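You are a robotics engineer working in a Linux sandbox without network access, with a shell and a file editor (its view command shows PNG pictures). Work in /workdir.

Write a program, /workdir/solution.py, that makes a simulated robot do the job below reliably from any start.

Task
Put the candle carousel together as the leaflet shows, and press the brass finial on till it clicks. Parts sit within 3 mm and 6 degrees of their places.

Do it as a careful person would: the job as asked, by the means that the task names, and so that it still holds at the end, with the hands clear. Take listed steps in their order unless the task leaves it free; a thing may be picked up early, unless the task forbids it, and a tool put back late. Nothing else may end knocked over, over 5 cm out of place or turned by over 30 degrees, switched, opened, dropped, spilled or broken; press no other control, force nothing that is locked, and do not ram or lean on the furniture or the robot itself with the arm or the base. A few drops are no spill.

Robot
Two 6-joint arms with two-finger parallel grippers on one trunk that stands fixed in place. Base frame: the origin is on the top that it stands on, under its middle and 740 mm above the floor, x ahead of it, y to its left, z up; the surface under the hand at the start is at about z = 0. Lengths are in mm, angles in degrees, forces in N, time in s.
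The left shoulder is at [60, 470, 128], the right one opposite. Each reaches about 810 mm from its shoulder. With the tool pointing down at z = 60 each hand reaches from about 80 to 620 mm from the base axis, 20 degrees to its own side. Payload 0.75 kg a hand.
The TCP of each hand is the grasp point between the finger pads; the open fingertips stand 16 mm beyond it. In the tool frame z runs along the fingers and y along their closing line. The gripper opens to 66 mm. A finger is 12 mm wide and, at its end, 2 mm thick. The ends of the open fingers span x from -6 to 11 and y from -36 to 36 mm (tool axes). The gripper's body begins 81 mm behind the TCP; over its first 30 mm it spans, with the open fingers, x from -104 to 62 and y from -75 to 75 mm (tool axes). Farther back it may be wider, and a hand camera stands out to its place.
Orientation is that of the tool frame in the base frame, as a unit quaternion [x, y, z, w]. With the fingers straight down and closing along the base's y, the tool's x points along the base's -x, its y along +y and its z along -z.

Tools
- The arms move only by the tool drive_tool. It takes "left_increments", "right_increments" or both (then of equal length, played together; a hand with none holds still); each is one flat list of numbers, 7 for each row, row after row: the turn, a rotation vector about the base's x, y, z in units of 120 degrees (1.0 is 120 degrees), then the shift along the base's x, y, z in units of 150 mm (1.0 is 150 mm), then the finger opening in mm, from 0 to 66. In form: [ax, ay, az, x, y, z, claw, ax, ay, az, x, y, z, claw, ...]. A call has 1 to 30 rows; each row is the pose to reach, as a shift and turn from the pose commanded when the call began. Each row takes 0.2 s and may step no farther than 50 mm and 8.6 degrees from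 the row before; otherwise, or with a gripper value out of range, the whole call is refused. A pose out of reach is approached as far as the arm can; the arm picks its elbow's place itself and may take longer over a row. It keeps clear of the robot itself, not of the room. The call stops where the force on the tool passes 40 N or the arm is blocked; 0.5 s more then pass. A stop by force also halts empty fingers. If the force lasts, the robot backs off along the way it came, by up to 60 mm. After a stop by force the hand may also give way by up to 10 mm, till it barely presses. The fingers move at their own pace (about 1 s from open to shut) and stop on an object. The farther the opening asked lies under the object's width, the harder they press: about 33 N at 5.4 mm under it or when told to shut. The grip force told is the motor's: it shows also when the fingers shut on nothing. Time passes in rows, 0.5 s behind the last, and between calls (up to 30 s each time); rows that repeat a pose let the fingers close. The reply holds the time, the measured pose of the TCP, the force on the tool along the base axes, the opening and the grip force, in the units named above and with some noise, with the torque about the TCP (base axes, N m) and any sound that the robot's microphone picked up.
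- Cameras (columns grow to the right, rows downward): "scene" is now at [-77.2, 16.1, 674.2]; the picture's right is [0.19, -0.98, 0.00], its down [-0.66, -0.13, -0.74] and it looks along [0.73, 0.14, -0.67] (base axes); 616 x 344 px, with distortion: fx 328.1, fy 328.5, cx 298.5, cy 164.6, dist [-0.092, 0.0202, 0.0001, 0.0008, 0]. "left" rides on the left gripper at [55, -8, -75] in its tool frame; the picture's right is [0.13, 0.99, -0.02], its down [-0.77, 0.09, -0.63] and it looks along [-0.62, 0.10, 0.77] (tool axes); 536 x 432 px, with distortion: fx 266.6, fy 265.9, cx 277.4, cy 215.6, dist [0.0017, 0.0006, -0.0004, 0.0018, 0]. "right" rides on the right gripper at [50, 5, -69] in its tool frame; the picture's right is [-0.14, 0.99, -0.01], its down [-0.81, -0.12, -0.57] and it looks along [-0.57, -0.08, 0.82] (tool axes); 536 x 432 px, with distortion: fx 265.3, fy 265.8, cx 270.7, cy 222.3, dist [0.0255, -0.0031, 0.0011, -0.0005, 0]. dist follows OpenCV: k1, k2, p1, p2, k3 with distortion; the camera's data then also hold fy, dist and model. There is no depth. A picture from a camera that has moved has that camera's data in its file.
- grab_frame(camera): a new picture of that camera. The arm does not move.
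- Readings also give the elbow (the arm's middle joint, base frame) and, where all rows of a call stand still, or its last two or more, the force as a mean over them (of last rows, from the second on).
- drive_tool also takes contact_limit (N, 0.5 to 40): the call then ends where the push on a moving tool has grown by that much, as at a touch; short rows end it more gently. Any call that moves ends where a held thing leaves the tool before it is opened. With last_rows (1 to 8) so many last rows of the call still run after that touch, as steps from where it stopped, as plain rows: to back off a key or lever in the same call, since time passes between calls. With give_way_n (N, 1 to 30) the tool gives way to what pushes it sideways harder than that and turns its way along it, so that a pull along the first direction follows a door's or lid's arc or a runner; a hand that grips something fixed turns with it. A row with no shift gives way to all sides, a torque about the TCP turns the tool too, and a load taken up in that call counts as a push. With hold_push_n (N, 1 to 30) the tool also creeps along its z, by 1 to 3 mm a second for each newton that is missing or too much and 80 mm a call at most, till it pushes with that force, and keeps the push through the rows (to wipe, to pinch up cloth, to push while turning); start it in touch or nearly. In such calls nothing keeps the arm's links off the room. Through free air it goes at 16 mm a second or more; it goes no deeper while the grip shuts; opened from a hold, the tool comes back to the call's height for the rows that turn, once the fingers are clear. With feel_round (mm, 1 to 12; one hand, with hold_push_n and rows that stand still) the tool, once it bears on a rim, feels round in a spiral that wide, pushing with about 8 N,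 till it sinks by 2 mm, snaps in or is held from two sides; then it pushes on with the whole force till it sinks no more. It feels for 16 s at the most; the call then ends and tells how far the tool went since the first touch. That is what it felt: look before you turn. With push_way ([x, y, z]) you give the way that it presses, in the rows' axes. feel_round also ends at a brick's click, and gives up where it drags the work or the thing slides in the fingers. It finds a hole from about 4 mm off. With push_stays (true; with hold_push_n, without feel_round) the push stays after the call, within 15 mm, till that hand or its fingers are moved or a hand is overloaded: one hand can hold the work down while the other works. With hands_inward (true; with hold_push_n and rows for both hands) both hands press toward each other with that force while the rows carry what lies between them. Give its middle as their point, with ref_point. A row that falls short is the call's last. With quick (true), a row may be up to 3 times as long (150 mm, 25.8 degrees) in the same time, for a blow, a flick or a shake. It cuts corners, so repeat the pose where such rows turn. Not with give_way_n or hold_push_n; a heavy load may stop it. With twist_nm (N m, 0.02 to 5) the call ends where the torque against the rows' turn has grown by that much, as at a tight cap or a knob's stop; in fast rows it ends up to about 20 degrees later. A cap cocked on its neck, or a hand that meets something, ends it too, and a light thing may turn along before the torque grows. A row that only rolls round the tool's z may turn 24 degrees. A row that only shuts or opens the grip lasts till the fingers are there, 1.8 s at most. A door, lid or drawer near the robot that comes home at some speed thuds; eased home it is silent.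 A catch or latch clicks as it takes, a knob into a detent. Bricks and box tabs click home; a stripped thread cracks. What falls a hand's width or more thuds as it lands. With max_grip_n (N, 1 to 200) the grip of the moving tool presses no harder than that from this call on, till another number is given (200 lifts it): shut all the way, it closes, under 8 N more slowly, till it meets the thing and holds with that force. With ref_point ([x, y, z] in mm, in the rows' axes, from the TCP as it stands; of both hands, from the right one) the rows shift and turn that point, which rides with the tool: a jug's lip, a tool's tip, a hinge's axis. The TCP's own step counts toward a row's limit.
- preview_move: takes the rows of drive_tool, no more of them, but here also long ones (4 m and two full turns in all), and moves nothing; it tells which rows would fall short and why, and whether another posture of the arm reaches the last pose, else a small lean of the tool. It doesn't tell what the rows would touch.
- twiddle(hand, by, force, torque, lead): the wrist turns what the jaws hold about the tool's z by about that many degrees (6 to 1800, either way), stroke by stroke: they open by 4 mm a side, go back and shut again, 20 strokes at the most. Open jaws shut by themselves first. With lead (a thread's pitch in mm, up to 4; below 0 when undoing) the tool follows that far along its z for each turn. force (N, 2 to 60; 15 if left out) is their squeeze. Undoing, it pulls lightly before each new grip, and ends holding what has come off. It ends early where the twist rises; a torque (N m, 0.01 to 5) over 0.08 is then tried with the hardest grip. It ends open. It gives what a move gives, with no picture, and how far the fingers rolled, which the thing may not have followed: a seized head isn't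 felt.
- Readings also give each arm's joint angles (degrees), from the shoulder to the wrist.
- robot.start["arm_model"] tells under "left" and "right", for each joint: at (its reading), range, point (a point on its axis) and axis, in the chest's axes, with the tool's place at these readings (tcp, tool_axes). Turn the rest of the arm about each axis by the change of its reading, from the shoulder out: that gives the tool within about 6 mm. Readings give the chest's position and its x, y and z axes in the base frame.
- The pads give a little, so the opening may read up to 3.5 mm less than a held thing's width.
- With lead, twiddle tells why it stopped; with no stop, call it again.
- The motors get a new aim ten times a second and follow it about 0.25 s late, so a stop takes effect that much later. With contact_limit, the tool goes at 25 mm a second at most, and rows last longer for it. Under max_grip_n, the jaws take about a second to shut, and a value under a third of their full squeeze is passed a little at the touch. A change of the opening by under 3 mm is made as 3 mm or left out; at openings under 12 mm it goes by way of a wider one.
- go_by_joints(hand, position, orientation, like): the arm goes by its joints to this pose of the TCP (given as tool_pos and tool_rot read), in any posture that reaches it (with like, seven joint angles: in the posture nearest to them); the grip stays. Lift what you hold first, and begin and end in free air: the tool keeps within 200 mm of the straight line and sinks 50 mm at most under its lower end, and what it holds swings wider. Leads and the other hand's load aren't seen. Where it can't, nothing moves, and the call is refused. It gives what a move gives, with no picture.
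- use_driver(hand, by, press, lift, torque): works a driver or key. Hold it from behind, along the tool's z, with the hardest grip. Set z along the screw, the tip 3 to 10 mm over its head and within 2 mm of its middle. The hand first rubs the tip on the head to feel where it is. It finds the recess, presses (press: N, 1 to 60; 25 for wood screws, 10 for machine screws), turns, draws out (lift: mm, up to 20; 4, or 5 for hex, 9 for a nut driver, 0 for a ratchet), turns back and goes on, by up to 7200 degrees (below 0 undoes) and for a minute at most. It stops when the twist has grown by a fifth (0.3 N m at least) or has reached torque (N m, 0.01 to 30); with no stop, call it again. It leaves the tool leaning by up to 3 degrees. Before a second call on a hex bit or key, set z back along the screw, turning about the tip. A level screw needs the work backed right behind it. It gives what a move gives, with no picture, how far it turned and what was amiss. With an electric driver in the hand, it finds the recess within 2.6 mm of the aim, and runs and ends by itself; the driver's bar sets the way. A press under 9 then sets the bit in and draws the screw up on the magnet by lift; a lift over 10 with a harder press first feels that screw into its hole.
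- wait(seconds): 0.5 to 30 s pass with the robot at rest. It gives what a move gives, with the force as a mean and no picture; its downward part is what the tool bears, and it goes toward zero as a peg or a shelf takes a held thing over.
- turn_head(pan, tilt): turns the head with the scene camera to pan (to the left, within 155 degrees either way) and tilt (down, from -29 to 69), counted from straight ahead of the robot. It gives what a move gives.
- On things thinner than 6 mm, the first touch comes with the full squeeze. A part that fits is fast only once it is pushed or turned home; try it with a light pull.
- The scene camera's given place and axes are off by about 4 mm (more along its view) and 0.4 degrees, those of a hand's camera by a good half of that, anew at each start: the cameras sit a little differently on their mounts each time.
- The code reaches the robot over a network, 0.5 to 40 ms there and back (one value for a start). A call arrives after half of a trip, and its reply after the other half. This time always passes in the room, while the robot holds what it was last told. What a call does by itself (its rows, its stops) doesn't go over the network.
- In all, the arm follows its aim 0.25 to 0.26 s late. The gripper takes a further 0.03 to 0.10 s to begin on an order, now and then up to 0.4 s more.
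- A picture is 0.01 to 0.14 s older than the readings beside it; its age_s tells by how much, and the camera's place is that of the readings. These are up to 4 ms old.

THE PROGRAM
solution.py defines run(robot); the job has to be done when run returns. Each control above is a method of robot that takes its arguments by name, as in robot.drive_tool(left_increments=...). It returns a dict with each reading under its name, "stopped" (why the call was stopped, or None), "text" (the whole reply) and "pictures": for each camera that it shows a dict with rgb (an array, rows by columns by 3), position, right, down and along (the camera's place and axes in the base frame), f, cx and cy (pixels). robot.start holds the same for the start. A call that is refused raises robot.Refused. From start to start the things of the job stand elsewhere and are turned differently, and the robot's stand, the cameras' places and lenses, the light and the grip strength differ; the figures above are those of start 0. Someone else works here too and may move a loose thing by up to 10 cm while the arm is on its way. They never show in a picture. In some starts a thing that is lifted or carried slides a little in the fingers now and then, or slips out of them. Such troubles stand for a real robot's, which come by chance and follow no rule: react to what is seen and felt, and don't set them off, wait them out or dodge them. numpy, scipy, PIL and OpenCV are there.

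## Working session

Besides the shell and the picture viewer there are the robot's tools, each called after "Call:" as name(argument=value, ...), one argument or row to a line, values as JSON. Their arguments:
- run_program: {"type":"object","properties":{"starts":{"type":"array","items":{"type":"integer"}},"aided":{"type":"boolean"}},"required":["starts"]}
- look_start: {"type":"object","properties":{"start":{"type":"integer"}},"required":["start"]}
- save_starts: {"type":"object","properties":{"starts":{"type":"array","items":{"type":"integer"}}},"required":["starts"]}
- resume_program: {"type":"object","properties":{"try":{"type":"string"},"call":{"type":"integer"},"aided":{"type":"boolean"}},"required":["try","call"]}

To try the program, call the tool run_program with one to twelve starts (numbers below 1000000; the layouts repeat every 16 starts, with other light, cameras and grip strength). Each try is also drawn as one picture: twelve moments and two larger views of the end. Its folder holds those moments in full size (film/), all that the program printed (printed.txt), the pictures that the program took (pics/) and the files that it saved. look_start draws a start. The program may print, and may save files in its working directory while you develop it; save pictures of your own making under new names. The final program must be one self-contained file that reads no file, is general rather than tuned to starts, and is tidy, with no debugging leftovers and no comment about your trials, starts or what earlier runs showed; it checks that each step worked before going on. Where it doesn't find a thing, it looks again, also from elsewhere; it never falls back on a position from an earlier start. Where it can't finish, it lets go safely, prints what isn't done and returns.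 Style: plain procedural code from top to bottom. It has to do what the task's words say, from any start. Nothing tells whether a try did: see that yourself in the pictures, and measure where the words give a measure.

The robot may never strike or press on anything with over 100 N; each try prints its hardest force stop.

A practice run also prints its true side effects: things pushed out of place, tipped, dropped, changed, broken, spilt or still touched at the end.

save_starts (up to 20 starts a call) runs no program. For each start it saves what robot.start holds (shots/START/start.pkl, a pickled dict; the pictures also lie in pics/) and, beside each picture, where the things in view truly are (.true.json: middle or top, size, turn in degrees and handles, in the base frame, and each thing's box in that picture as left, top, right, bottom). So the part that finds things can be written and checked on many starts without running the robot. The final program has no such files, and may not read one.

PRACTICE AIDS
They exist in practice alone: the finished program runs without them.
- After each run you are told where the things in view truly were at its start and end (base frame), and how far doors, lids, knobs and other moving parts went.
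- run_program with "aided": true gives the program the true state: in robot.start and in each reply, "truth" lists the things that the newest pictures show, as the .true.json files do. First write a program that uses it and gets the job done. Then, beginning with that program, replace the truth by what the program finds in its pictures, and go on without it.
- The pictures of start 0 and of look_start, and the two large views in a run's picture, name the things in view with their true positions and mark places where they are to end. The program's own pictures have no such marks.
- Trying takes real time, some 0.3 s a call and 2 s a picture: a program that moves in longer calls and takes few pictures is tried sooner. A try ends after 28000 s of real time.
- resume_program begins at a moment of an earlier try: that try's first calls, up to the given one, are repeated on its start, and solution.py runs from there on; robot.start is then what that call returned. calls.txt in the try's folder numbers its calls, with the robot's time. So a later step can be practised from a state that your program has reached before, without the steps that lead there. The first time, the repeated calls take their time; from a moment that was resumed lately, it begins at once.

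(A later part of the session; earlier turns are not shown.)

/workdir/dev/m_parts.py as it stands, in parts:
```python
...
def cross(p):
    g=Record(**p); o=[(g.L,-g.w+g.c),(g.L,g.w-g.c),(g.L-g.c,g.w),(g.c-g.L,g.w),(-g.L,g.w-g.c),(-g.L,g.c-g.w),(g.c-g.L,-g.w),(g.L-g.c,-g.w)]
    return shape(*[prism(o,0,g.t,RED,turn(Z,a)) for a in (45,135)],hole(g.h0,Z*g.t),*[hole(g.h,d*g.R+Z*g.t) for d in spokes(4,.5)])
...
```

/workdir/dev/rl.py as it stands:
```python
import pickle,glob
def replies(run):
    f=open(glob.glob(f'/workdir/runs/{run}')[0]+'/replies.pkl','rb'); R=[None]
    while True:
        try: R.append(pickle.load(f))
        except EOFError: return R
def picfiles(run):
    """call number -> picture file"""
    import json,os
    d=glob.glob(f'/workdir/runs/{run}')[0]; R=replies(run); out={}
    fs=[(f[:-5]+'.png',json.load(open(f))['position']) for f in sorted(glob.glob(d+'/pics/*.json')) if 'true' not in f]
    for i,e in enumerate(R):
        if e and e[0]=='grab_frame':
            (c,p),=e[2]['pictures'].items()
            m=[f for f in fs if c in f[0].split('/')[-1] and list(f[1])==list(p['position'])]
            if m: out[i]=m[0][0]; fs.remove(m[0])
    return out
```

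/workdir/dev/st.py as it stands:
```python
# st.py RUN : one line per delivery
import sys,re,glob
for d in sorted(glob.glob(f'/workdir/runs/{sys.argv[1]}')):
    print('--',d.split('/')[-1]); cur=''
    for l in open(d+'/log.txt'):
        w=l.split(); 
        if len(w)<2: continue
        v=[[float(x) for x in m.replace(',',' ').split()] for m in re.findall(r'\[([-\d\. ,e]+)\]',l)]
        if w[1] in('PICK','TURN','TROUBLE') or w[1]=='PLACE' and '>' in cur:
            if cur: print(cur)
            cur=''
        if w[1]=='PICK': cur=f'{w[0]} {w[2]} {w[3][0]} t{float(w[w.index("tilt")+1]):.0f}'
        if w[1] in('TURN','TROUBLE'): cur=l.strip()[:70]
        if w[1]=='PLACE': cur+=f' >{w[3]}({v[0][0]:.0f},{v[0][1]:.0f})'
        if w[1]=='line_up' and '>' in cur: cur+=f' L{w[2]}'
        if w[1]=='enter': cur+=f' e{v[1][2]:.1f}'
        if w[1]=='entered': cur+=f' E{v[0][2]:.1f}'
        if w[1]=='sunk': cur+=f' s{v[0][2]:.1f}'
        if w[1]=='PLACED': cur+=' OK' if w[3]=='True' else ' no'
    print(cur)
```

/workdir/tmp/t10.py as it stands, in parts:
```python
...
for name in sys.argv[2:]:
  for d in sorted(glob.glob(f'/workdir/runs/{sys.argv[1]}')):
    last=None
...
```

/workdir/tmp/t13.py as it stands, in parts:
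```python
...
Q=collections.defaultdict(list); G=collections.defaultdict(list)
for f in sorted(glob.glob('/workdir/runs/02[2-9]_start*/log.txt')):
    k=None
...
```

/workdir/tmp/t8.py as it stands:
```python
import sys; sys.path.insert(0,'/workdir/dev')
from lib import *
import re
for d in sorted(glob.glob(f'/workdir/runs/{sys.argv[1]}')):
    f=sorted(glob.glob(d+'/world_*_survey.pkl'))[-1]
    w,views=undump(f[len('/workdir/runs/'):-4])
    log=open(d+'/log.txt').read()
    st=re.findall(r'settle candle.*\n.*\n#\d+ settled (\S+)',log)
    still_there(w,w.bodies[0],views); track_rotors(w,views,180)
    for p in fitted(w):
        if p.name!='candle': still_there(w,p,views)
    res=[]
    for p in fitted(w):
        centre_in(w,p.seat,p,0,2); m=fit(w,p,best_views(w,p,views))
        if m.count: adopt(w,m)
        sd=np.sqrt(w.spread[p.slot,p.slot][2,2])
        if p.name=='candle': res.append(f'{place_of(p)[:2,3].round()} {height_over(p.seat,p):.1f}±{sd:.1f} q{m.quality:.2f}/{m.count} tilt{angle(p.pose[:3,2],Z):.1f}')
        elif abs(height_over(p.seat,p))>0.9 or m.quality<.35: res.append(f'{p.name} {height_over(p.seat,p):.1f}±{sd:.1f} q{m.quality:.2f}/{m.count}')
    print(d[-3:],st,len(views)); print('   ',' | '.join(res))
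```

Call:
run_program(
  starts=[128,129,130,131,132,133,134,135],
)

```text
start 128: the program ran to its end; ended at 1691 s after 1284 calls; force stops 0; side effects: none; picture: runs/024_start128/film.png
truly, at the start (base frame, mm): carousel base middle [446.0, 33.0, 20.0], turned 76.0 degrees; turned pillar middle [379.0, -348.0, 68.0], turned 94.0 degrees; little candle middle [439.0, -344.0, 40.0], turned 94.0 degrees; turned pillar middle [375.0, -293.0, 68.0], turned 94.0 degrees; little candle middle [435.0, -288.0, 40.0], turned 94.0 degrees; turned pillar middle [371.0, -237.0, 68.0], turned 94.0 degrees; little candle middle [431.0, -233.0, 40.0], turned 94.0 degrees; turned pillar middle [367.0, -182.0, 68.0], turned 94.0 degrees; little candle middle [427.0, -177.0, 40.0], turned -101.0 degrees; spindle turntable middle [553.0, -315.0, 77.0], turned 94.0 degrees; top cross middle [544.0, -195.0, 20.0], turned 94.0 degrees; little fir tree middle [462.0, 463.0, 32.0], turned 28.0 degrees; toadstool middle [418.0, 491.0, 24.0], turned 0.0 degrees; vane hub middle [637.0, 465.0, 7.0], turned -41.0 degrees; carousel vane middle [444.0, 209.0, 26.0], turned 177.0 degrees; carousel vane middle [447.0, 266.0, 26.0], turned 177.0 degrees
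truly, at the end (base frame, mm): carousel base middle [416.0, -1.0, 20.0], turned -35.0 degrees; turned pillar middle [477.0, 9.0, 71.0], turned -110.0 degrees; little candle middle [463.0, 64.0, 57.0], turned -146.0 degrees; turned pillar middle [406.0, 60.0, 71.0], turned -138.0 degrees; little candle middle [370.0, -66.0, 57.0], turned 115.0 degrees; turned pillar middle [427.0, -62.0, 71.0], turned 133.0 degrees; little candle middle [481.0, -47.0, 57.0], turned 50.0 degrees; turned pillar middle [356.0, -11.0, 71.0], turned 52.0 degrees; little candle middle [351.0, 45.0, 57.0], turned -164.0 degrees; spindle turntable middle [416.0, -1.0, 94.0], turned -68.0 degrees; top cross middle [416.0, -1.0, 123.0], turned 145.0 degrees; little fir tree middle [427.0, -27.0, 58.0], turned 172.0 degrees; toadstool middle [405.0, 26.0, 50.0], turned 22.0 degrees; vane hub middle [417.0, -1.0, 147.0], turned -178.0 degrees; carousel vane middle [446.0, 53.0, 155.0], turned 62.0 degrees; carousel vane middle [478.0, 1.0, 155.0], turned 2.0 degrees
Looking again, as the vane is not where it was.
The carousel is complete and the finial has clicked.

start 129: the program ran to its end; ended at 1593 s after 1191 calls; force stops 0; side effects: none; picture: runs/024_start129/film.png
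truly, at the start (base frame, mm): carousel base middle [453.0, 30.0, 15.0], turned 81.0 degrees; turned pillar middle [344.0, -333.0, 69.0], turned 83.0 degrees; little candle middle [411.0, -341.0, 38.0], turned 83.0 degrees; turned pillar middle [351.0, -270.0, 69.0], turned 83.0 degrees; little candle middle [419.0, -279.0, 38.0], turned 83.0 degrees; turned pillar middle [359.0, -208.0, 69.0], turned 83.0 degrees; little candle middle [426.0, -216.0, 38.0], turned 83.0 degrees; turned pillar middle [367.0, -146.0, 69.0], turned 140.0 degrees; little candle middle [410.0, -165.0, 38.0], turned -119.0 degrees; spindle turntable middle [543.0, -334.0, 80.0], turned 83.0 degrees; top cross middle [560.0, -199.0, 15.0], turned 83.0 degrees; little fir tree middle [646.0, 407.0, 37.0], turned -32.0 degrees; toadstool middle [525.0, 482.0, 20.0], turned -12.0 degrees; vane hub middle [416.0, 503.0, 1.0], turned 15.0 degrees; carousel vane middle [460.0, 183.0, 22.0], turned -177.0 degrees; carousel vane middle [471.0, 268.0, 22.0], turned -178.0 degrees
truly, at the end (base frame, mm): carousel base middle [419.0, 19.0, 15.0], turned -44.0 degrees; turned pillar middle [488.0, 20.0, 72.0], turned -177.0 degrees; turned pillar middle [350.0, 18.0, 72.0], turned -172.0 degrees; little candle middle [356.0, -45.0, 56.0], turned -66.0 degrees; turned pillar middle [417.0, 89.0, 72.0], turned -163.0 degrees; little candle middle [356.0, 82.0, 57.0], turned -4.0 degrees; turned pillar middle [420.0, -50.0, 72.0], turned 39.0 degrees; little candle middle [481.0, 83.0, 57.0], turned 96.0 degrees; spindle turntable middle [419.0, 19.0, 99.0], turned 100.0 degrees; top cross middle [419.0, 19.0, 131.0], turned -134.0 degrees; little fir tree middle [424.0, -13.0, 58.0], turned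 108.0 degrees; toadstool middle [413.0, 51.0, 49.0], turned 111.0 degrees; vane hub middle [419.0, 19.0, 158.0], turned 125.0 degrees; carousel vane middle [350.0, 13.0, 167.0], turned -175.0 degrees; carousel vane middle [448.0, 82.0, 167.0], turned 65.0 degrees; carousel vane middle [488.0, 26.0, 167.0], turned 5.0 degrees
Looking again, as the base is not where it was.
Looking again, as the base is not where it was.
The carousel is complete and the finial has clicked.

start 130: the program ran to its end; ended at 1523 s after 1151 calls; force stops 0; side effects: none; picture: runs/024_start130/film.png
truly, at the start (base frame, mm): carousel base middle [466.0, -62.0, 11.0], turned 91.0 degrees; turned pillar middle [423.0, -436.0, 61.0], turned 87.0 degrees; little candle middle [485.0, -440.0, 32.0], turned 87.0 degrees; turned pillar middle [426.0, -379.0, 61.0], turned 87.0 degrees; little candle middle [488.0, -382.0, 32.0], turned 87.0 degrees; turned pillar middle [429.0, -321.0, 61.0], turned 87.0 degrees; little candle middle [491.0, -325.0, 32.0], turned 87.0 degrees; turned pillar middle [432.0, -264.0, 61.0], turned 87.0 degrees; little candle middle [494.0, -267.0, 32.0], turned 87.0 degrees; spindle turntable middle [606.0, -425.0, 71.0], turned 87.0 degrees; top cross middle [612.0, -301.0, 11.0], turned 87.0 degrees; little fir tree middle [441.0, 321.0, 31.0], turned 137.0 degrees; toadstool middle [392.0, 372.0, 15.0], turned 65.0 degrees; vane hub middle [659.0, 416.0, -2.0], turned -111.0 degrees; carousel vane middle [494.0, 115.0, 17.0], turned -179.0 degrees; carousel vane middle [492.0, 175.0, 17.0], turned -179.0 degrees
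truly, at the end (base frame, mm): carousel base middle [448.0, -31.0, 11.0], turned 121.0 degrees; turned pillar middle [386.0, -15.0, 63.0], turned 55.0 degrees; turned pillar middle [510.0, -45.0, 63.0], turned 150.0 degrees; little candle middle [377.0, -73.0, 49.0], turned 31.0 degrees; turned pillar middle [433.0, -92.0, 63.0], turned 39.0 degrees; little candle middle [405.0, 40.0, 49.0], turned 0.0 degrees; turned pillar middle [463.0, 31.0, 63.0], turned -165.0 degrees; little candle middle [491.0, -102.0, 49.0], turned -171.0 degrees; spindle turntable middle [448.0, -31.0, 88.0], turned -110.0 degrees; top cross middle [448.0, -31.0, 118.0], turned -148.0 degrees; little fir tree middle [459.0, -3.0, 50.0], turned -22.0 degrees; toadstool middle [438.0, -58.0, 42.0], turned -4.0 degrees; vane hub middle [448.0, -31.0, 142.0], turned -114.0 degrees; carousel vane middle [411.0, 20.0, 151.0], turned 126.0 degrees; carousel vane middle [422.0, -89.0, 150.0], turned -114.0 degrees; carousel vane middle [385.0, -37.0, 151.0], turned -174.0 degrees
The carousel is complete and the finial has clicked.

start 131: the program ran to its end; ended at 1596 s after 1190 calls; force stops 0; side effects: none; picture: runs/024_start131/film.png
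truly, at the start (base frame, mm): carousel base middle [442.0, -65.0, 15.0], turned 75.0 degrees; turned pillar middle [324.0, -430.0, 67.0], turned 83.0 degrees; little candle middle [390.0, -437.0, 37.0], turned 83.0 degrees; turned pillar middle [331.0, -369.0, 67.0], turned 83.0 degrees; little candle middle [397.0, -376.0, 37.0], turned 83.0 degrees; turned pillar middle [338.0, -308.0, 67.0], turned 83.0 degrees; little candle middle [404.0, -315.0, 37.0], turned 83.0 degrees; turned pillar middle [345.0, -247.0, 67.0], turned -177.0 degrees; little candle middle [391.0, -255.0, 37.0], turned 119.0 degrees; spindle turntable middle [520.0, -430.0, 78.0], turned 83.0 degrees; top cross middle [535.0, -297.0, 15.0], turned 83.0 degrees; little fir tree middle [580.0, 291.0, 36.0], turned -41.0 degrees; toadstool middle [417.0, 312.0, 28.0], turned -68.0 degrees; vane hub middle [512.0, 401.0, 0.0], turned -139.0 degrees; carousel vane middle [426.0, 112.0, 22.0], turned -32.0 degrees; carousel vane middle [439.0, 174.0, 21.0], turned 169.0 degrees
truly, at the end (base frame, mm): carousel base middle [442.0, -65.0, 15.0], turned 75.0 degrees; turned pillar middle [501.0, -32.0, 70.0], turned -2.0 degrees; little candle middle [465.0, 20.0, 55.0], turned 1.0 degrees; turned pillar middle [383.0, -99.0, 70.0], turned 179.0 degrees; little candle middle [527.0, -89.0, 55.0], turned -70.0 degrees; turned pillar middle [408.0, -6.0, 70.0], turned 160.0 degrees; little candle middle [357.0, -43.0, 55.0], turned 58.0 degrees; turned pillar middle [476.0, -125.0, 70.0], turned 30.0 degrees; little candle middle [419.0, -150.0, 55.0], turned 136.0 degrees; spindle turntable middle [442.0, -66.0, 96.0], turned -144.0 degrees; top cross middle [442.0, -66.0, 128.0], turned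 -15.0 degrees; little fir tree middle [467.0, -47.0, 57.0], turned 165.0 degrees; toadstool middle [416.0, -85.0, 48.0], turned 171.0 degrees; vane hub middle [442.0, -66.0, 155.0], turned -121.0 degrees; carousel vane middle [409.0, -6.0, 164.0], turned 119.0 degrees; carousel vane middle [474.0, -125.0, 164.0], turned -61.0 degrees
Looking again, as the vane is not where it was.
The carousel is complete and the finial has clicked.

start 132: the program ran to its end; ended at 1638 s after 1221 calls; force stops 0; side effects: none; picture: runs/024_start132/film.png
truly, at the start (base frame, mm): carousel base middle [469.0, -103.0, 21.0], turned 76.0 degrees; turned pillar middle [361.0, -460.0, 72.0], turned 87.0 degrees; little candle middle [425.0, -463.0, 42.0], turned 87.0 degrees; turned pillar middle [364.0, -400.0, 72.0], turned 87.0 degrees; little candle middle [428.0, -404.0, 42.0], turned 87.0 degrees; turned pillar middle [367.0, -340.0, 72.0], turned 87.0 degrees; little candle middle [432.0, -344.0, 42.0], turned 87.0 degrees; turned pillar middle [370.0, -281.0, 72.0], turned 87.0 degrees; little candle middle [435.0, -284.0, 42.0], turned 87.0 degrees; spindle turntable middle [551.0, -448.0, 82.0], turned 87.0 degrees; top cross middle [558.0, -319.0, 21.0], turned 87.0 degrees; little fir tree middle [437.0, 377.0, 34.0], turned -142.0 degrees; toadstool middle [375.0, 377.0, 25.0], turned -137.0 degrees; vane hub middle [528.0, 365.0, 7.0], turned -75.0 degrees; carousel vane middle [508.0, 59.0, 27.0], turned 19.0 degrees; carousel vane middle [455.0, 134.0, 27.0], turned -178.0 degrees
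truly, at the end (base frame, mm): carousel base middle [414.0, -90.0, 21.0], turned 20.0 degrees; turned pillar middle [441.0, -30.0, 75.0], turned -35.0 degrees; little candle middle [494.0, -59.0, 60.0], turned -73.0 degrees; turned pillar middle [354.0, -63.0, 75.0], turned -71.0 degrees; little candle middle [384.0, -10.0, 60.0], turned -84.0 degrees; turned pillar middle [474.0, -117.0, 75.0], turned -61.0 degrees; little candle middle [443.0, -170.0, 60.0], turned 168.0 degrees; turned pillar middle [386.0, -150.0, 75.0], turned -37.0 degrees; little candle middle [334.0, -120.0, 60.0], turned 111.0 degrees; spindle turntable middle [413.0, -90.0, 100.0], turned -25.0 degrees; top cross middle [414.0, -90.0, 131.0], turned 21.0 degrees; little fir tree middle [441.0, -103.0, 61.0], turned -43.0 degrees; toadstool middle [386.0, -77.0, 53.0], turned 66.0 degrees; vane hub middle [413.0, -90.0, 157.0], turned 56.0 degrees; carousel vane middle [385.0, -31.0, 165.0], turned 116.0 degrees; carousel vane middle [377.0, -145.0, 165.0], turned -124.0 degrees
Looking again, as the base is not where it was.
The carousel is complete and the finial has clicked.

start 133: the program ran to its end; ended at 1439 s after 1082 calls; force stops 0; side effects: none; picture: runs/024_start133/film.png
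truly, at the start (base frame, mm): carousel base middle [416.0, -99.0, 18.0], turned 84.0 degrees; turned pillar middle [326.0, -457.0, 70.0], turned 86.0 degrees; little candle middle [392.0, -462.0, 40.0], turned 86.0 degrees; turned pillar middle [331.0, -397.0, 70.0], turned 86.0 degrees; little candle middle [396.0, -401.0, 40.0], turned 86.0 degrees; turned pillar middle [335.0, -336.0, 70.0], turned 86.0 degrees; little candle middle [400.0, -341.0, 40.0], turned 86.0 degrees; turned pillar middle [339.0, -276.0, 70.0], turned 48.0 degrees; little candle middle [385.0, -274.0, 40.0], turned -90.0 degrees; spindle turntable middle [519.0, -449.0, 81.0], turned 86.0 degrees; top cross middle [529.0, -318.0, 18.0], turned 86.0 degrees; little fir tree middle [471.0, 231.0, 39.0], turned -5.0 degrees; toadstool middle [447.0, 354.0, 23.0], turned -176.0 degrees; vane hub middle [574.0, 353.0, 4.0], turned -64.0 degrees; carousel vane middle [419.0, 66.0, 25.0], turned 173.0 degrees; carousel vane middle [426.0, 128.0, 25.0], turned 174.0 degrees
truly, at the end (base frame, mm): carousel base middle [416.0, -99.0, 18.0], turned 84.0 degrees; turned pillar middle [364.0, -141.0, 73.0], turned 49.0 degrees; turned pillar middle [468.0, -57.0, 73.0], turned 123.0 degrees; little candle middle [425.0, -12.0, 58.0], turned 127.0 degrees; turned pillar middle [374.0, -47.0, 73.0], turned 162.0 degrees; little candle middle [407.0, -185.0, 58.0], turned 145.0 degrees; turned pillar middle [459.0, -151.0, 73.0], turned -90.0 degrees; little candle middle [330.0, -90.0, 58.0], turned -120.0 degrees; spindle turntable middle [416.0, -99.0, 99.0], turned 28.0 degrees; top cross middle [417.0, -99.0, 130.0], turned -6.0 degrees; little fir tree middle [443.0, -84.0, 59.0], turned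 -174.0 degrees; vane hub middle [416.0, -99.0, 156.0], turned 57.0 degrees; carousel vane middle [446.0, -159.0, 165.0], turned -63.0 degrees; carousel vane middle [483.0, -103.0, 165.0], turned -3.0 degrees; carousel vane middle [452.0, -43.0, 165.0], turned 57.0 degrees; carousel vane middle [385.0, -40.0, 165.0], turned 117.0 degrees
Looking again, as the spindle or its seat has turned.
Looking again, as the left arm has no free way.
The carousel is complete and the finial has clicked.

start 134: the program ran to its end; ended at 1896 s after 1383 calls; force stops 0; side effects: none; picture: runs/024_start134/film.png
truly, at the start (base frame, mm): carousel base middle [466.0, -40.0, 15.0], turned 91.0 degrees; turned pillar middle [414.0, -400.0, 67.0], turned 94.0 degrees; little candle middle [478.0, -396.0, 37.0], turned 94.0 degrees; turned pillar middle [410.0, -341.0, 67.0], turned 94.0 degrees; little candle middle [474.0, -336.0, 37.0], turned 94.0 degrees; turned pillar middle [406.0, -281.0, 67.0], turned 94.0 degrees; little candle middle [470.0, -276.0, 37.0], turned 94.0 degrees; turned pillar middle [401.0, -221.0, 67.0], turned -70.0 degrees; little candle middle [466.0, -217.0, 37.0], turned -145.0 degrees; spindle turntable middle [601.0, -366.0, 77.0], turned 94.0 degrees; top cross middle [592.0, -236.0, 15.0], turned 94.0 degrees; little fir tree middle [614.0, 459.0, 28.0], turned 147.0 degrees; toadstool middle [440.0, 428.0, 20.0], turned -71.0 degrees; vane hub middle [532.0, 427.0, 1.0], turned -162.0 degrees; carousel vane middle [463.0, 142.0, 22.0], turned -7.0 degrees; carousel vane middle [424.0, 216.0, 22.0], turned -176.0 degrees
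truly, at the end (base frame, mm): carousel base middle [436.0, -4.0, 15.0], turned -39.0 degrees; turned pillar middle [502.0, 3.0, 70.0], turned -168.0 degrees; little candle middle [382.0, -72.0, 55.0], turned -25.0 degrees; turned pillar middle [370.0, -12.0, 70.0], turned -141.0 degrees; little candle middle [503.0, -58.0, 55.0], turned -63.0 degrees; turned pillar middle [428.0, 62.0, 70.0], turned -97.0 degrees; little candle middle [489.0, 63.0, 55.0], turned -57.0 degrees; turned pillar middle [443.0, -70.0, 70.0], turned 133.0 degrees; little candle middle [370.0, 50.0, 55.0], turned 150.0 degrees; spindle turntable middle [436.0, -4.0, 95.0], turned 86.0 degrees; top cross middle [435.0, -4.0, 126.0], turned -128.0 degrees; little fir tree middle [433.0, -35.0, 56.0], turned -152.0 degrees; toadstool middle [438.0, 26.0, 48.0], turned 36.0 degrees; vane hub middle [436.0, -4.0, 152.0], turned -176.0 degrees; carousel vane middle [370.0, -10.0, 160.0], turned -176.0 degrees; carousel vane middle [407.0, -64.0, 160.0], turned -116.0 degrees
Looking again, as the base is not where it was.
Looking again, as the vane is not where it was.
The carousel is complete and the finial has clicked.

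start 135: the program ran to its end; ended at 1564 s after 1170 calls; force stops 0; side effects: none; picture: runs/024_start135/film.png
truly, at the start (base frame, mm): carousel base middle [475.0, 95.0, 15.0], turned 85.0 degrees; turned pillar middle [392.0, -282.0, 65.0], turned 92.0 degrees; little candle middle [455.0, -279.0, 36.0], turned 92.0 degrees; turned pillar middle [389.0, -224.0, 65.0], turned 92.0 degrees; little candle middle [452.0, -221.0, 36.0], turned 92.0 degrees; turned pillar middle [387.0, -165.0, 65.0], turned 92.0 degrees; little candle middle [450.0, -163.0, 36.0], turned 92.0 degrees; turned pillar middle [384.0, -107.0, 65.0], turned 92.0 degrees; little candle middle [427.0, -94.0, 36.0], turned 45.0 degrees; spindle turntable middle [575.0, -253.0, 75.0], turned 92.0 degrees; top cross middle [570.0, -126.0, 15.0], turned 92.0 degrees; little fir tree middle [320.0, 450.0, 36.0], turned -95.0 degrees; toadstool middle [440.0, 452.0, 27.0], turned -45.0 degrees; vane hub middle [421.0, 568.0, 2.0], turned 46.0 degrees; carousel vane middle [411.0, 266.0, 22.0], turned -172.0 degrees; carousel vane middle [403.0, 326.0, 22.0], turned -172.0 degrees
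truly, at the end (base frame, mm): carousel base middle [392.0, 52.0, 15.0], turned -60.0 degrees; turned pillar middle [455.0, 36.0, 68.0], turned -164.0 degrees; little candle middle [319.0, 11.0, 54.0], turned -63.0 degrees; turned pillar middle [375.0, -10.0, 68.0], turned -78.0 degrees; little candle middle [433.0, -21.0, 54.0], turned 168.0 degrees; turned pillar middle [409.0, 114.0, 68.0], turned 49.0 degrees; little candle middle [465.0, 93.0, 54.0], turned -59.0 degrees; turned pillar middle [330.0, 69.0, 68.0], turned 34.0 degrees; little candle middle [351.0, 124.0, 54.0], turned -86.0 degrees; spindle turntable middle [392.0, 52.0, 93.0], turned 75.0 degrees; top cross middle [392.0, 52.0, 123.0], turned 120.0 degrees; little fir tree middle [384.0, 23.0, 55.0], turned -124.0 degrees; toadstool middle [400.0, 81.0, 47.0], turned -66.0 degrees; vane hub middle [392.0, 53.0, 148.0], turned -56.0 degrees; carousel vane middle [364.0, -5.0, 157.0], turned -116.0 degrees; carousel vane middle [428.0, -1.0, 157.0], turned -56.0 degrees
Looking again, as the base is not where it was.
The carousel is complete and the finial has clicked.
```

```bash
cd /workdir
python3 dev/st.py '024_start*' | python3 -c "
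import sys,re
for l in sys.stdin:
    l=l.rstrip()
    plain=l.endswith('OK') and l.count(' L')<=(2 if 'cross' in l else 1) and len(re.findall(r' s-?\d',l))<=(5 if 'finial' in l else 3) and '>table' not in l
    if not plain and 'TURN hub' not in l: print(l[:170])
"; python3 tmp/t8.py '024_start*' | cut -c1-330
```

```text
-- 024_start128
#233 pillar r t42 >base(478,-22) L13 e-1.3 e-1.3 L13 e0.0 e-0.4 L13 e-1.1 e-1.3 L9 e-1.3 e-5.2 E-5.3 s0.0 OK
#462 candle r t30 >base(369,51) L2 e-1.3 e-2.3 e-5.3 E-5.2 s4.5 s2.2 s1.5 s0.3 OK
#508 TURN base -56.00 [-28. -24.] 10.98 [('left', array([-43.,  20., 1
#533 candle r t18 >base(463,-60) L13 e-0.2 e-0.3 e-0.2 L2 e-1.3 e-3.4 E-3.5 s0.0 OK
#594 TURN base -70.00 [-10. -10.] 12.91 [('left', array([-53.,  20., 1
#664 pillar r t42
#829 vane l t65 >table(369,462) no
#965 vane l t12 >hub(408,11) L13 e-0.9 e-0.9 L3 e-3.8 E-3.9 s0.0 OK
#1146 vane l t25
#1149 TROUBLE the vane is not where it was
-- 024_start129
#355 candle r t18 >base(444,-57) L5 e-2.4 e-2.8 e-6.8 E-6.7 s4.6 s4.4 s2.0 s1.0 OK
#450 TURN base -45.50 [-26.  -6.] 13.63 [('left', array([-40.,  20., 1
#470 TROUBLE the base is not where it was
#585 TURN base -56.00 [-12.  -0.] 13.52 [('left', array([-36.,  21., 1
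#604 TROUBLE the base is not where it was
#619 TURN base -56.00 [-12.   4.] 15.74 [('left', array([-39.,  21., 1
#878 vane l t12 >hub(414,36) L13 e-1.0 e-0.8 L11 e-5.8 E-5.9 s-0.1 OK
#1006 vane l t36 >table(351,473) no
-- 024_start130
#149 TURN base -40.10 [-13.  16.] 15.97 [('left', array([-42.,  36.,
#386 candle r t12 >base(406,-120) L5 e-1.8 e-3.6 E-3.7 s2.9 s1.5 s1.5 s0.4 OK
#437 candle r t30 >base(522,-103) L13 e0.3 e0.1 e0.0 L6 e-3.3 E-3.0 s1.6 s0.5 OK
#552 TURN base 70.00 [-5. 15.] 13.50 [('left', array([-35.,  58.,  40.
#1025 vane l t36 >hub(441,-21) L2 e-0.5 e-0.9 L6 e-5.5 E-5.6 s-0.3 OK
-- 024_start131
#417 candle r t18 >base(356,-40) L3 e-1.0 e-3.8 E-3.6 s3.5 s3.4 s3.0 s0.7 OK
#678 vane l t16 >table(258,335) no
#698 vane l t30
#703 TROUBLE the vane is not where it was
#1019 vane l t13 >table(309,452) no
-- 024_start132
#70 TURN base 0.00 [-50.  20.] 10.93 [('left', array([-41.,  53.,  48.
#171 TURN base -21.02 [-2.  0.] 21.84 [('left', array([-43.,  39.,  75
#192 TURN base -43.21 [-5.  0.] 12.43 [('left', array([-61.,  39.,  69
#512 candle r t12 >base(388,-6)
#688 hub l t42 >spindle(418,-88) L12 e-6.8 E-7.2 s1.2 s1.1 s1.1 s1.2 s1.3 OK
#745 vane l t78 >table(438,410) no
#830 vane l t30 >hub(411,-71) L13 e-0.1 e0.1 L12 e-2.7 e-4.0 E-4.5 s1.3 s0.1 OK
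#1077 vane l t20 >table(290,423) no
#1141 finial l t48 >spindle(419,-88) L13 e0.4 e0.4 L2 e-4.6 E-4.9 s1.3 s1.2 s1.0 s0.1 OK
-- 024_start133
#55 spindle r t36 >base(421,-95)
#949 vane l t36 >hub(413,-79)
-- 024_start134
#249 pillar r t42 >base(515,-87) L7 e-1.4 e-2.9 L1 e-1.3 e-5.5 E-5.4 s0.1 OK
#353 pillar l t66 >base(514,7) L13 e-0.1 e-0.1 L2 e-4.9 E-5.2 s-0.2 OK
#411 candle r t12 >base(470,-127) L13 e-0.3 e-0.5 e-1.1 L9 e-1.1 e-1.2 e-4.8 E-4.5 s2.2 s0.7 OK
#525 TURN base -56.00 [-36.  28.] 11.86 [('left', array([-47.,  29., 1
#546 TROUBLE the base is not where it was
#606 TURN base -45.50 [-6. 10.] 12.94 [('left', array([-40.,  27., 109
#632 TURN base -56.00 [0. 8.] 15.33 [('left', array([-45.,  23., 104.,
#715 cross r t24 >base(437,-5) L13 e-6.4 E-6.5 L13 e-8.2 E-2.0 s6.6 s6.4 s6.4 s6.5 s6.3 no
#898 vane l t67 >table(414,441) no
#1227 vane l t12
#1232 TROUBLE the vane is not where it was
#1245 vane l t18 >hub(428,9) L13 e-1.6 e-1.3 L8 e-4.5 E-5.1 s0.0 OK
-- 024_start135
#56 TURN base 0.00 [-85. -40.] 10.55 [('left', array([-30.,  30.,  86.
#281 pillar r t42 >base(347,17) L13 e-0.9 e-1.4 L13 e-2.1 e-3.4 E-3.5 s1.5 s0.3 OK
#497 TURN base -56.00 [-4. -4.] 11.02 [('left', array([-48.,  13., 135
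#572 TURN base -56.00 [-4.  0.] 12.91 [('left', array([-33.,  18., 120
#592 TROUBLE the base is not where it was
#607 TURN base -70.00 [ -5. -15.] 13.57 [('left', array([-37.,  14., 1
#629 candle r t18 >base(436,-21) L13 e0.2 e0.2 e-0.1 L9 e-3.0 E-3.0 s0.3 OK
#750 hub l t6 >spindle(395,52) L7 e-4.5 E-4.5 s1.6 s1.1 s1.0 s1.0 OK
128 ['0.40', '0.48', '0.10', '0.31', '0.32', '0.89', '0.39', '0.70', '0.92', '0.42', '0.25', '0.26', '0.01', '0.40', '0.41', '0.39', '0.06', '0.68', '0.73', '0.11'] 5
    [463.  62.] 0.1±0.4 q0.72/87 tilt0.4 | [352.  43.] 0.7±0.5 q0.70/98 tilt0.4 | [370. -68.] 0.7±0.5 q0.73/94 tilt0.4 | [481. -49.] 0.0±0.5 q0.72/77 tilt0.3
129 ['0.59', '0.45', '0.88', '-1.21', '0.41', '0.25', '0.14', '0.24', '0.37', '0.18', '0.24', '0.33', '0.60', '0.18', '0.09', '0.27', '0.25'] 5
    [490. -41.] 0.1±0.3 q0.80/120 tilt0.7 | [363. -44.] -0.0±0.3 q0.80/125 tilt0.3 | [487.  87.] 0.3±0.3 q0.86/124 tilt1.2 | [360.  84.] 0.5±0.5 q0.76/90 tilt3.0 | vane 1.0±0.2 q0.77/289
130 ['0.35', '0.45', '0.42', '0.18', '0.27', '0.16', '0.13', '0.22', '0.25', '0.43', '0.27', '0.41'] 5
    [522.   7.] 0.3±0.8 q0.83/55 tilt0.8 | [ 493. -106.] 0.2±0.4 q0.85/97 tilt0.7 | [409.  36.] 0.1±0.4 q0.78/95 tilt0.8 | [380. -77.] 0.3±0.4 q0.77/108 tilt0.4 | finial 1.0±0.2 q0.61/155
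131 ['0.17', '0.66', '0.33', '0.44', '0.47', '0.60', '0.36', '0.30', '0.69', '0.46', '0.33', '0.29', '0.41', '0.37', '0.55', '0.42', '0.61', '0.20', '0.74', '0.16', '0.25', '0.28', '0.28', '0.29'] 5
    [357. -41.] 0.2±0.3 q0.71/137 tilt0.5 | [527. -87.] 0.2±0.3 q0.84/142 tilt0.2 | [ 419. -149.] 0.3±0.3 q0.77/164 tilt0.4 | [465.  21.] 0.2±0.3 q0.78/172 tilt0.5 | vane 0.9±0.3 q0.79/339 | vane 0.9±0.2 q0.73/361 | vane 1.1±0.3 q0.80/341 | vane 1.0±0.2 q0.79/264 | vane 0.9±0.2 q0.79/365 | vane 1.0±0.2 q0.74/338 | finial 0.9±0.2
132 ['0.42', '0.41', '0.68', '0.55', '0.33', '0.68', '0.35', '-2.08', '-0.47', '0.55', '0.12', '0.12', '-0.64', '0.18'] 5
    [ 338. -119.] 0.0±0.4 q0.79/114 tilt0.8 | [ 448. -168.] 0.2±0.4 q0.74/94 tilt0.4 | [388.  -8.] -0.6±0.3 q0.80/127 tilt0.8 | [498. -58.] 0.1±0.4 q0.78/114 tilt1.1 | vane 0.9±0.2 q0.73/420 | vane 1.0±0.2 q0.77/448
133 ['0.49', '0.20', '0.30', '0.23', '0.44', '0.41', '0.41', '0.49', '0.67', '0.31', '1.29', '0.41', '0.22', '0.51', '0.53', '0.67'] 5
    [429.  -9.] 0.1±0.6 q0.79/104 tilt0.3 | [ 507. -104.] 0.5±0.5 q0.80/77 tilt0.9 | [335. -87.] 0.5±0.4 q0.75/69 tilt1.0 | [ 413. -182.] 0.7±0.4 q0.72/93 tilt0.2 | vane 1.0±0.3 q0.79/344 | vane 0.9±0.2 q0.75/423 | vane 1.0±0.3 q0.76/429 | vane 0.9±0.3 q0.68/426 | finial 1.1±0.2 q0.58/133
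134 ['0.27', '0.35', '0.49', '0.38', '0.02', '0.32', '0.44', '0.33', '0.38', '0.33', '0.82', '0.34', '0.09', '0.13', '0.55', '0.33', '0.47', '0.23'] 5
    [384. -72.] 0.6±0.4 q0.83/122 tilt0.4 | [371.  49.] 0.3±0.4 q0.77/77 tilt1.9 | [504. -59.] 0.5±0.3 q0.80/122 tilt0.7 | [491.  62.] 0.3±0.4 q0.83/114 tilt0.5 | vane 0.9±0.2 q0.74/341 | vane 1.0±0.2 q0.72/470
135 ['0.52', '0.23', '0.42', '0.00', '0.26', '0.30', '-0.06', '0.29', '0.14', '0.06', '0.20', '-0.21', '0.00', '-0.09', '0.52'] 5
    [322.  10.] -0.3±0.4 q0.82/97 tilt0.4 | [436. -21.] -0.1±0.6 q0.82/64 tilt0.7 | [468.  93.] -0.2±0.5 q0.85/96 tilt0.8 | [353. 125.] 0.4±0.4 q0.75/100 tilt1.6 | vane 0.9±0.2 q0.70/448
```

```bash
cd /workdir && cat > dev/lg.py <<'E'
# lg.py RUN first last [exclude regex]: log lines
import sys,glob,re
d=glob.glob(f'/workdir/runs/{sys.argv[1]}')[0]; a,b=int(sys.argv[2]),int(sys.argv[3]); ex=sys.argv[4] if len(sys.argv)>4 else '$^'
for l in open(d+'/log.txt'):
    m=re.match(r'#(\d+) ',l)
    if m and a<=int(m[1])<=b and not re.search(ex,l): print(re.sub(r' +',' ',l.rstrip().replace('array',''))[:int(sys.argv[5]) if len(sys.argv)>5 else 190])
E
for r in 024_start*; do :; done; grep -h -E "TURN base|swept|  ?led |gap \[|TROUBLE the base" runs/024_start*/log.txt | awk '/TURN base/{p=1} p{print} / led |TROUBLE/{p=0}' | sed 's/array//g; s/  */ /g' | cut -c1-210 | sed 's/\[(.left.*//' 
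```

```text
#508 TURN base -56.00 [-28. -24.] 10.98 
#525 gap [13.8, 14.1]
#526 swept [(([-0.62, -0.21, 0.29, -0.42, -0.19, -0.6 ]), [-11.8, 5.8, 1.6], 12.2), (([-1.02, 0.04, -0.5 , 0.7 , 0.21, -1.6 ]), [8.4, 1.0, -1.5], 14.3)]
#531 led [ 5.66 0.13 -0.11 -0. 0. 10.17]
#594 TURN base -70.00 [-10. -10.] 12.91 
#607 gap [18.4, 18.4]
#608 swept [(([-0.27, -0.23, 0.15, 0.29, 0.13, -0.2 ]), [-15.1, 8.5, 2.9], 18.0), (([-0.74, -0.29, 0.37, -0.68, -0.25, 0.16]), [2.0, -6.6, 0.2], 18.5)]
#613 led [ 2.87 -0.03 -0.02 -0. -0. 3.67]
#450 TURN base -45.50 [-26. -6.] 13.63 
#464 gap [16.0, 15.6]
#465 swept [(([-0.76, 0.1 , 0.2 , -0.15, -0.48, -1.08]), [-12.6, 3.5, 3.0], 16.2), (([-1.85, 0.44, -1.24, -0.54, 0.04, -0.34]), [15.1, 3.1, -5.1], 15.3)]
#470 TROUBLE the base is not where it was
#585 TURN base -56.00 [-12. -0.] 13.52 
#598 gap [15.6, 16.2]
#599 swept [(([ 0.2 , -0.44, 0.9 , 0.33, -0.15, -0.84]), [-16.4, 12.3, 3.8], 15.1), (([-1.8 , 0.01, -0.52, -0.43, 0.71, -1.58]), [4.5, -10.8, 1.7], 16.4)]
#604 TROUBLE the base is not where it was
#619 TURN base -56.00 [-12. 4.] 15.74 
#630 gap [20.5, 21.1]
#631 swept [(([ 0.15, -0.3 , 0.6 , -0.39, -0.01, -0.17]), [-10.3, 7.8, 2.3], 20.7), (([-1.02, -0.08, 0. , 0.04, 0.04, -0.2 ]), [2.3, -6.4, 0.4], 21.1)]
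#636 led [-2.18 3.29 -0.01 0. -0. 3.58]
#149 TURN base -40.10 [-13. 16.] 15.97 
#159 gap [19.0, 19.3]
#160 swept [(([-0.21, -0.32, 1.01, -0.65, -0.06, 1.16]), [-17.4, 11.3, 1.2], 18.8), (([-0.81, -0. , 0.25, -0.33, 0.14, 1.05]), [2.6, -5.1, 0.0], 19.0)]
#165 led [ 2.4 -3.16 -0.15 -0. 0. 3.64]
#552 TURN base 70.00 [-5. 15.] 13.50 
#565 gap [19.1, 19.3]
#566 swept [(([ 0.82, -0.24, 0.71, 0.24, -0.77, 0.29]), [1.5, 6.5, -0.1], 19.2), (([ 0.11, -0.14, 0.66, 1. , -0.32, -0.93]), [-12.6, -5.5, 0.5], 19.3)]
#571 led [ 2.38 2.8 -0.07 0. -0. -3.05]
#70 TURN base 0.00 [-50. 20.] 10.93 
#82 gap [19.8, 19.8]
#83 swept [(([ 0.12, 0.25, -0.38, -0.63, -0.11, 0.73]), [9.6, -8.6, -1.0], 19.7), (([-0.28, 0.19, -0.41, -0.7 , 0.21, 0.62]), [7.5, 1.3, -3.3], 19.9)]
#88 led [ 3.03 -0.19 0.58 -0. 0. 1.16]
#171 TURN base -21.02 [-2. 0.] 21.84 
#184 gap [19.8, 19.7]
#185 swept [(([-0.46, -0.37, 0.41, 0.31, 0.1 , -0.28]), [-14.8, 11.7, 1.7], 19.5), (([-0.91, -0. , -0.12, -0.49, 0.16, -1.03]), [-0.1, -8.4, -0.4], 20.0)]
#190 led [ 2.75 -2.36 0.15 0. -0. 3.7 ]
#192 TURN base -43.21 [-5. 0.] 12.43 
#203 gap [19.8, 19.8]
#204 swept [(([-0.64, -0.09, 0.47, -0.33, 0.21, 0.02]), [-10.8, 6.7, -0.1], 20.1), (([-0.25, 0.28, -0.18, -0.16, -0.21, -0.2 ]), [10.2, 3.5, 0.4], 20.0)]
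#209 led [ 1.25 -2.86 0.01 -0. -0. 4.05]
#525 TURN base -56.00 [-36. 28.] 11.86 
#540 gap [14.5, 15.1]
#541 swept [(([-0.56, -0.17, 0.22, -0.73, -0.31, -0.66]), [-15.0, 4.3, 1.3], 13.9), (([-1.53, -0.66, 0.07, 0. , -0.4 , -0.93]), [13.7, 3.1, -1.8], 15.5)]
#546 TROUBLE the base is not where it was
#606 TURN base -45.50 [-6. 10.] 12.94 
#624 gap [12.9, 15.1]
#625 swept [(([-0.34, -0.06, 0.89, -2.12, -0.91, 0.54]), [-17.5, 10.4, 3.1], 12.8), (([-1.17, 0.2 , -0.43, 0.02, 0.23, -0.86]), [7.6, -0.3, -3.4], 14.5)]
#630 led [ 1.17 1.28 0.08 -0. -0. 9.03]
#632 TURN base -56.00 [0. 8.] 15.33 
#644 gap [19.9, 20.1]
#645 swept [(([-0.57, -0.74, 0.44, 2.42, -0.45, -3.67]), [-15.2, 9.4, 5.1], 19.7), (([-1.65, 0.62, -1.41, -0.1 , 1.47, -0.19]), [4.1, -10.0, 1.5], 19.6)]
#650 led [-3.71 6.49 -0.04 0. 0. 5.35]
#56 TURN base 0.00 [-85. -40.] 10.55 
#68 gap [19.2, 19.2]
#69 swept [(([ 0.2 , 0.55, -0.61, 1.16, 0.35, -0.41]), [7.6, -3.0, -0.1], 19.4), (([-0.14, -0.13, 0.69, -0.1 , -0.98, -0.59]), [9.0, 8.3, -2.8], 19.2)]
#74 led [ 2.74 -3.01 -0.43 -0. 0. -0.25]
#497 TURN base -56.00 [-4. -4.] 11.02 
#513 gap [14.0, 14.0]
#514 swept [(([-0.57, 0.11, -0.1 , 0.08, -0.36, -0.87]), [-13.9, 6.9, 5.2], 14.0), (([-1.3 , 0.3 , -1.09, 1.03, -0.44, -1.5 ]), [11.8, 2.4, -5.1], 13.6)]
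#519 led [ 2.5 -2.54 -0.14 -0. 0. 12.12]
#572 TURN base -56.00 [-4. 0.] 12.91 
#586 gap [14.2, 14.8]
#587 swept [(([ 0.12, -0.61, 0.58, 0.39, 0.16, -1.35]), [-13.8, 12.0, 2.4], 13.8), (([-1.57, -0.1 , -0.02, -0.01, 0.97, -1.42]), [2.8, -12.4, 1.7], 15.2)]
#592 TROUBLE the base is not where it was
#607 TURN base -70.00 [ -5. -15.] 13.57 
#621 gap [19.0, 19.0]
#622 swept [(([ 0.58, -0.15, 0.77, -1.46, -0.35, 0.92]), [-12.1, 9.3, 0.5], 19.2), (([-0.28, 0.15, -0.16, -0.36, 0.42, 0.14]), [-3.1, -13.1, 2.8], 19.2)]
#627 led [ 1.49 1.16 -0.06 -0. -0. 1.33]
```

```bash
cd /workdir && python3 dev/lg.py 024_start129 464 486 'track (spindle|tree|toad)|swing' 150; python3 dev/lg.py 024_start134 541 560 'track (spindle|tree|toad)|swing|settle' 150; cat dev/pv.py; python3 dev/pv.py 024_start129 468 469 602 603
```

```text
#464 gap [16.0, 15.6]
#465 swept [(([-0.76, 0.1 , 0.2 , -0.15, -0.48, -1.08]), [-12.6, 3.5, 3.0], 16.2), (([-1.85, 0.44, -1.24, -0.54, 0.04, -0.34]), [15.1, 3.1, -5.1], 15.
#470 still base 0.35 397
#470 TROUBLE the base is not where it was
#470 === step 20 t 605.80 real 1110 cpu 186 size 104.65 seated 9 unknown []
#471 glide left [13. 50. 23.] err [ 0.55 -0.62 1.66] F [7.1, -4.2, -3.2]
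#474 glide right [ -0. 0. 105.] err [ 0.33 -0.15 0.81] F [0.8, -0.1, -3.1]
#480 track base True 0.60 240 [ 2.73 -2.61 -0.03 -0. -0. -0.84]
#480 track pillar tray True 0.58 191 [-0.41 0.07 0.03 -0. -0. 0.03]
#480 track vane tray True 0.70 163 [ 0. -0.38 0. -0. -0. 0. ]
#482 track base False 0.32 247 [ 0. -0. 0. 0. -0. 0.]
#482 track pillar tray True 0.48 297 [ 0.24 0.18 0. -0. 0. 0.06]
#482 track vane tray True 0.52 246 [-0.21 0.01 0.01 0. -0. 0.01]
#484 track base False 0.27 208 [-0. 0. 0. -0. 0. -0.]
#484 track pillar tray True 0.59 161 [ 0.02 0.03 -0. -0. -0. 0.02]
#484 track vane tray True 0.70 214 [ 0.17 -0.52 -0.01 -0. 0. -0.02]
#486 track base True 0.44 228 [ 0.13 0.39 -0.06 0. 0. -0.01]
#486 track pillar tray True 0.53 163 [ 0.06 -0.09 0.03 -0. -0. 0.01]
#486 track vane tray True 0.67 259 [-0.11 0.06 0.02 -0. -0. 0.03]
#486 still base 0.45 968
#486 spin base 14.00 0.91 0.41
#486 track base True 0.61 949 [-0.08 0.11 0.03 -0. -0. -0.55]
#486 spin spindle 6.00 0.26 0.20
#486 still pillar tray 0.65 1035
#486 still vane tray 0.61 1015
#486 still spindle 0.69 665
#486 still tree 0.56 171
#486 still toadstool 0.80 124
#486 still pillar 0.67 450
#486 still pillar 0.14 341
#486 still pillar 0.62 412
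#486 still pillar 0.69 383
#486 still candle 0.82 50
#486 still candle 0.74 69
#486 still candle 0.68 145
#486 still candle 0.71 114
#486 still cross 0.70 495
#486 still hub 0.73 188
#486 still vane 0.79 206
#486 still vane 0.75 480
#486 still vane 0.68 169
#486 still vane 0.62 144
#486 still vane 0.78 167
#486 still vane 0.61 174
#486 still finial 0.58 54
#486 spin hub 0.00 0.15 0.15
#486 settle candle [0.13 0.09 0.36] 1.07 0.00
#486 track candle True 0.67 146 [ 0.18 -0.06 0.52 0.23 1.05 0.4 ]
#486 settled 0.88
#486 settle candle [0.04 0.46 0.09] 3.38 -0.00
#486 track candle True 0.68 114 [ 0.23 -0.36 -1.34 -1.07 2.96 -0.34]
#486 settled -1.21
#486 settle pillar [ 0.05 -0.1 0.21] 0.17 -0.00
#486 track pillar True 0.66 449 [-0.04 0.06 0.1 0.16 0.02 -0.08]
#486 settled 0.31
#486 settle pillar [-0.69 -0.1 0.19] 0.30 0.00
#486 track pillar True 0.62 412 [0.71 0.04 0.1 0.09 0.21 0.28]
#486 settled 0.32
#486 settle pillar [0.43 0.37 0.21] 0.08 -0.00
#486 track pillar True 0.67 384 [-0.28 -0.48 0.11 0.07 0.06 0.41]
#486 settled 0.35
#486 spin hub 0.00 0.15 0.15
#486 find pillar [433. -50. 77.] 0.98 0.62 349 1.15
#486 settle pillar [-0.01 2.12 2.25] 9.69 -0.00
#486 spin hub 0.00 0.15 0.15
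#486 settle pillar [-0.01 2.12 2.25] 9.69 -0.00
#486 PICK pillar right [445. -47. 8.] 2.75 [ 45. 23. 81. 13. 51. 129.] tilt 24.00 [ -0. 0. 118.39] 44.44 12.75 32.00
#541 swept [(([-0.56, -0.17, 0.22, -0.73, -0.31, -0.66]), [-15.0, 4.3, 1.3], 13.9), (([-1.53, -0.66, 0.07, 0. , -0.4 , -0.93]), [13.7, 3.1, -1.8], 15.
#546 still base 0.35 419
#546 TROUBLE the base is not where it was
#546 === step 20 t 729.30 real 1243 cpu 204 size 99.75 seated 9 unknown []
#547 glide left [-3. 4. 5.] err [-1.03 1.22 0.34] F [8.8, -4.5, -1.4]
#552 glide right [-32. -53. 33.] err [1.08 0.27 0.02] F [3.9, 4.1, -1.9]
#558 track base True 0.77 214 [ 2.28 -2.12 -0.03 -0. 0. 1.84]
#558 track pillar tray True 0.74 386 [ 0.01 0.03 0. -0. 0. 0. ]
#558 track vane tray True 0.43 263 [ 0. -0. -0. 0. -0. 0.]
#560 track base True 0.76 279 [ 0.13 0.04 0.01 -0. -0. -0.01]
#560 track pillar tray True 0.57 173 [ 0.01 0.01 0. 0. -0. 0. ]
#560 track vane tray True 0.81 247 [ 0.04 -0.02 0.01 -0. 0. -0.01]
# pv.py RUN call... : raw pictures (hand cameras turned upright) -> tmp/a.png
import sys,cv2,numpy as np; sys.path.insert(0,'/workdir/dev')
from rl import *
P=picfiles(sys.argv[1]); ims=[]
for c in map(int,sys.argv[2:]):
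    c=min(P,key=lambda k:abs(k-c)); im=cv2.imread(P[c])
    im=cv2.resize(im,(536,432)) if 'scene' in P[c] else im[::-1,::-1].copy(); cv2.putText(im,str(c),(3,14),0,.5,(0,255,255)); ims.append(im)
n=min(3,len(ims)); ims+=[ims[0]*0]*(-len(ims)%n); cv2.imwrite('/workdir/tmp/a.png',np.vstack([np.hstack(ims[i:i+n]) for i in range(0,len(ims),n)]))
```

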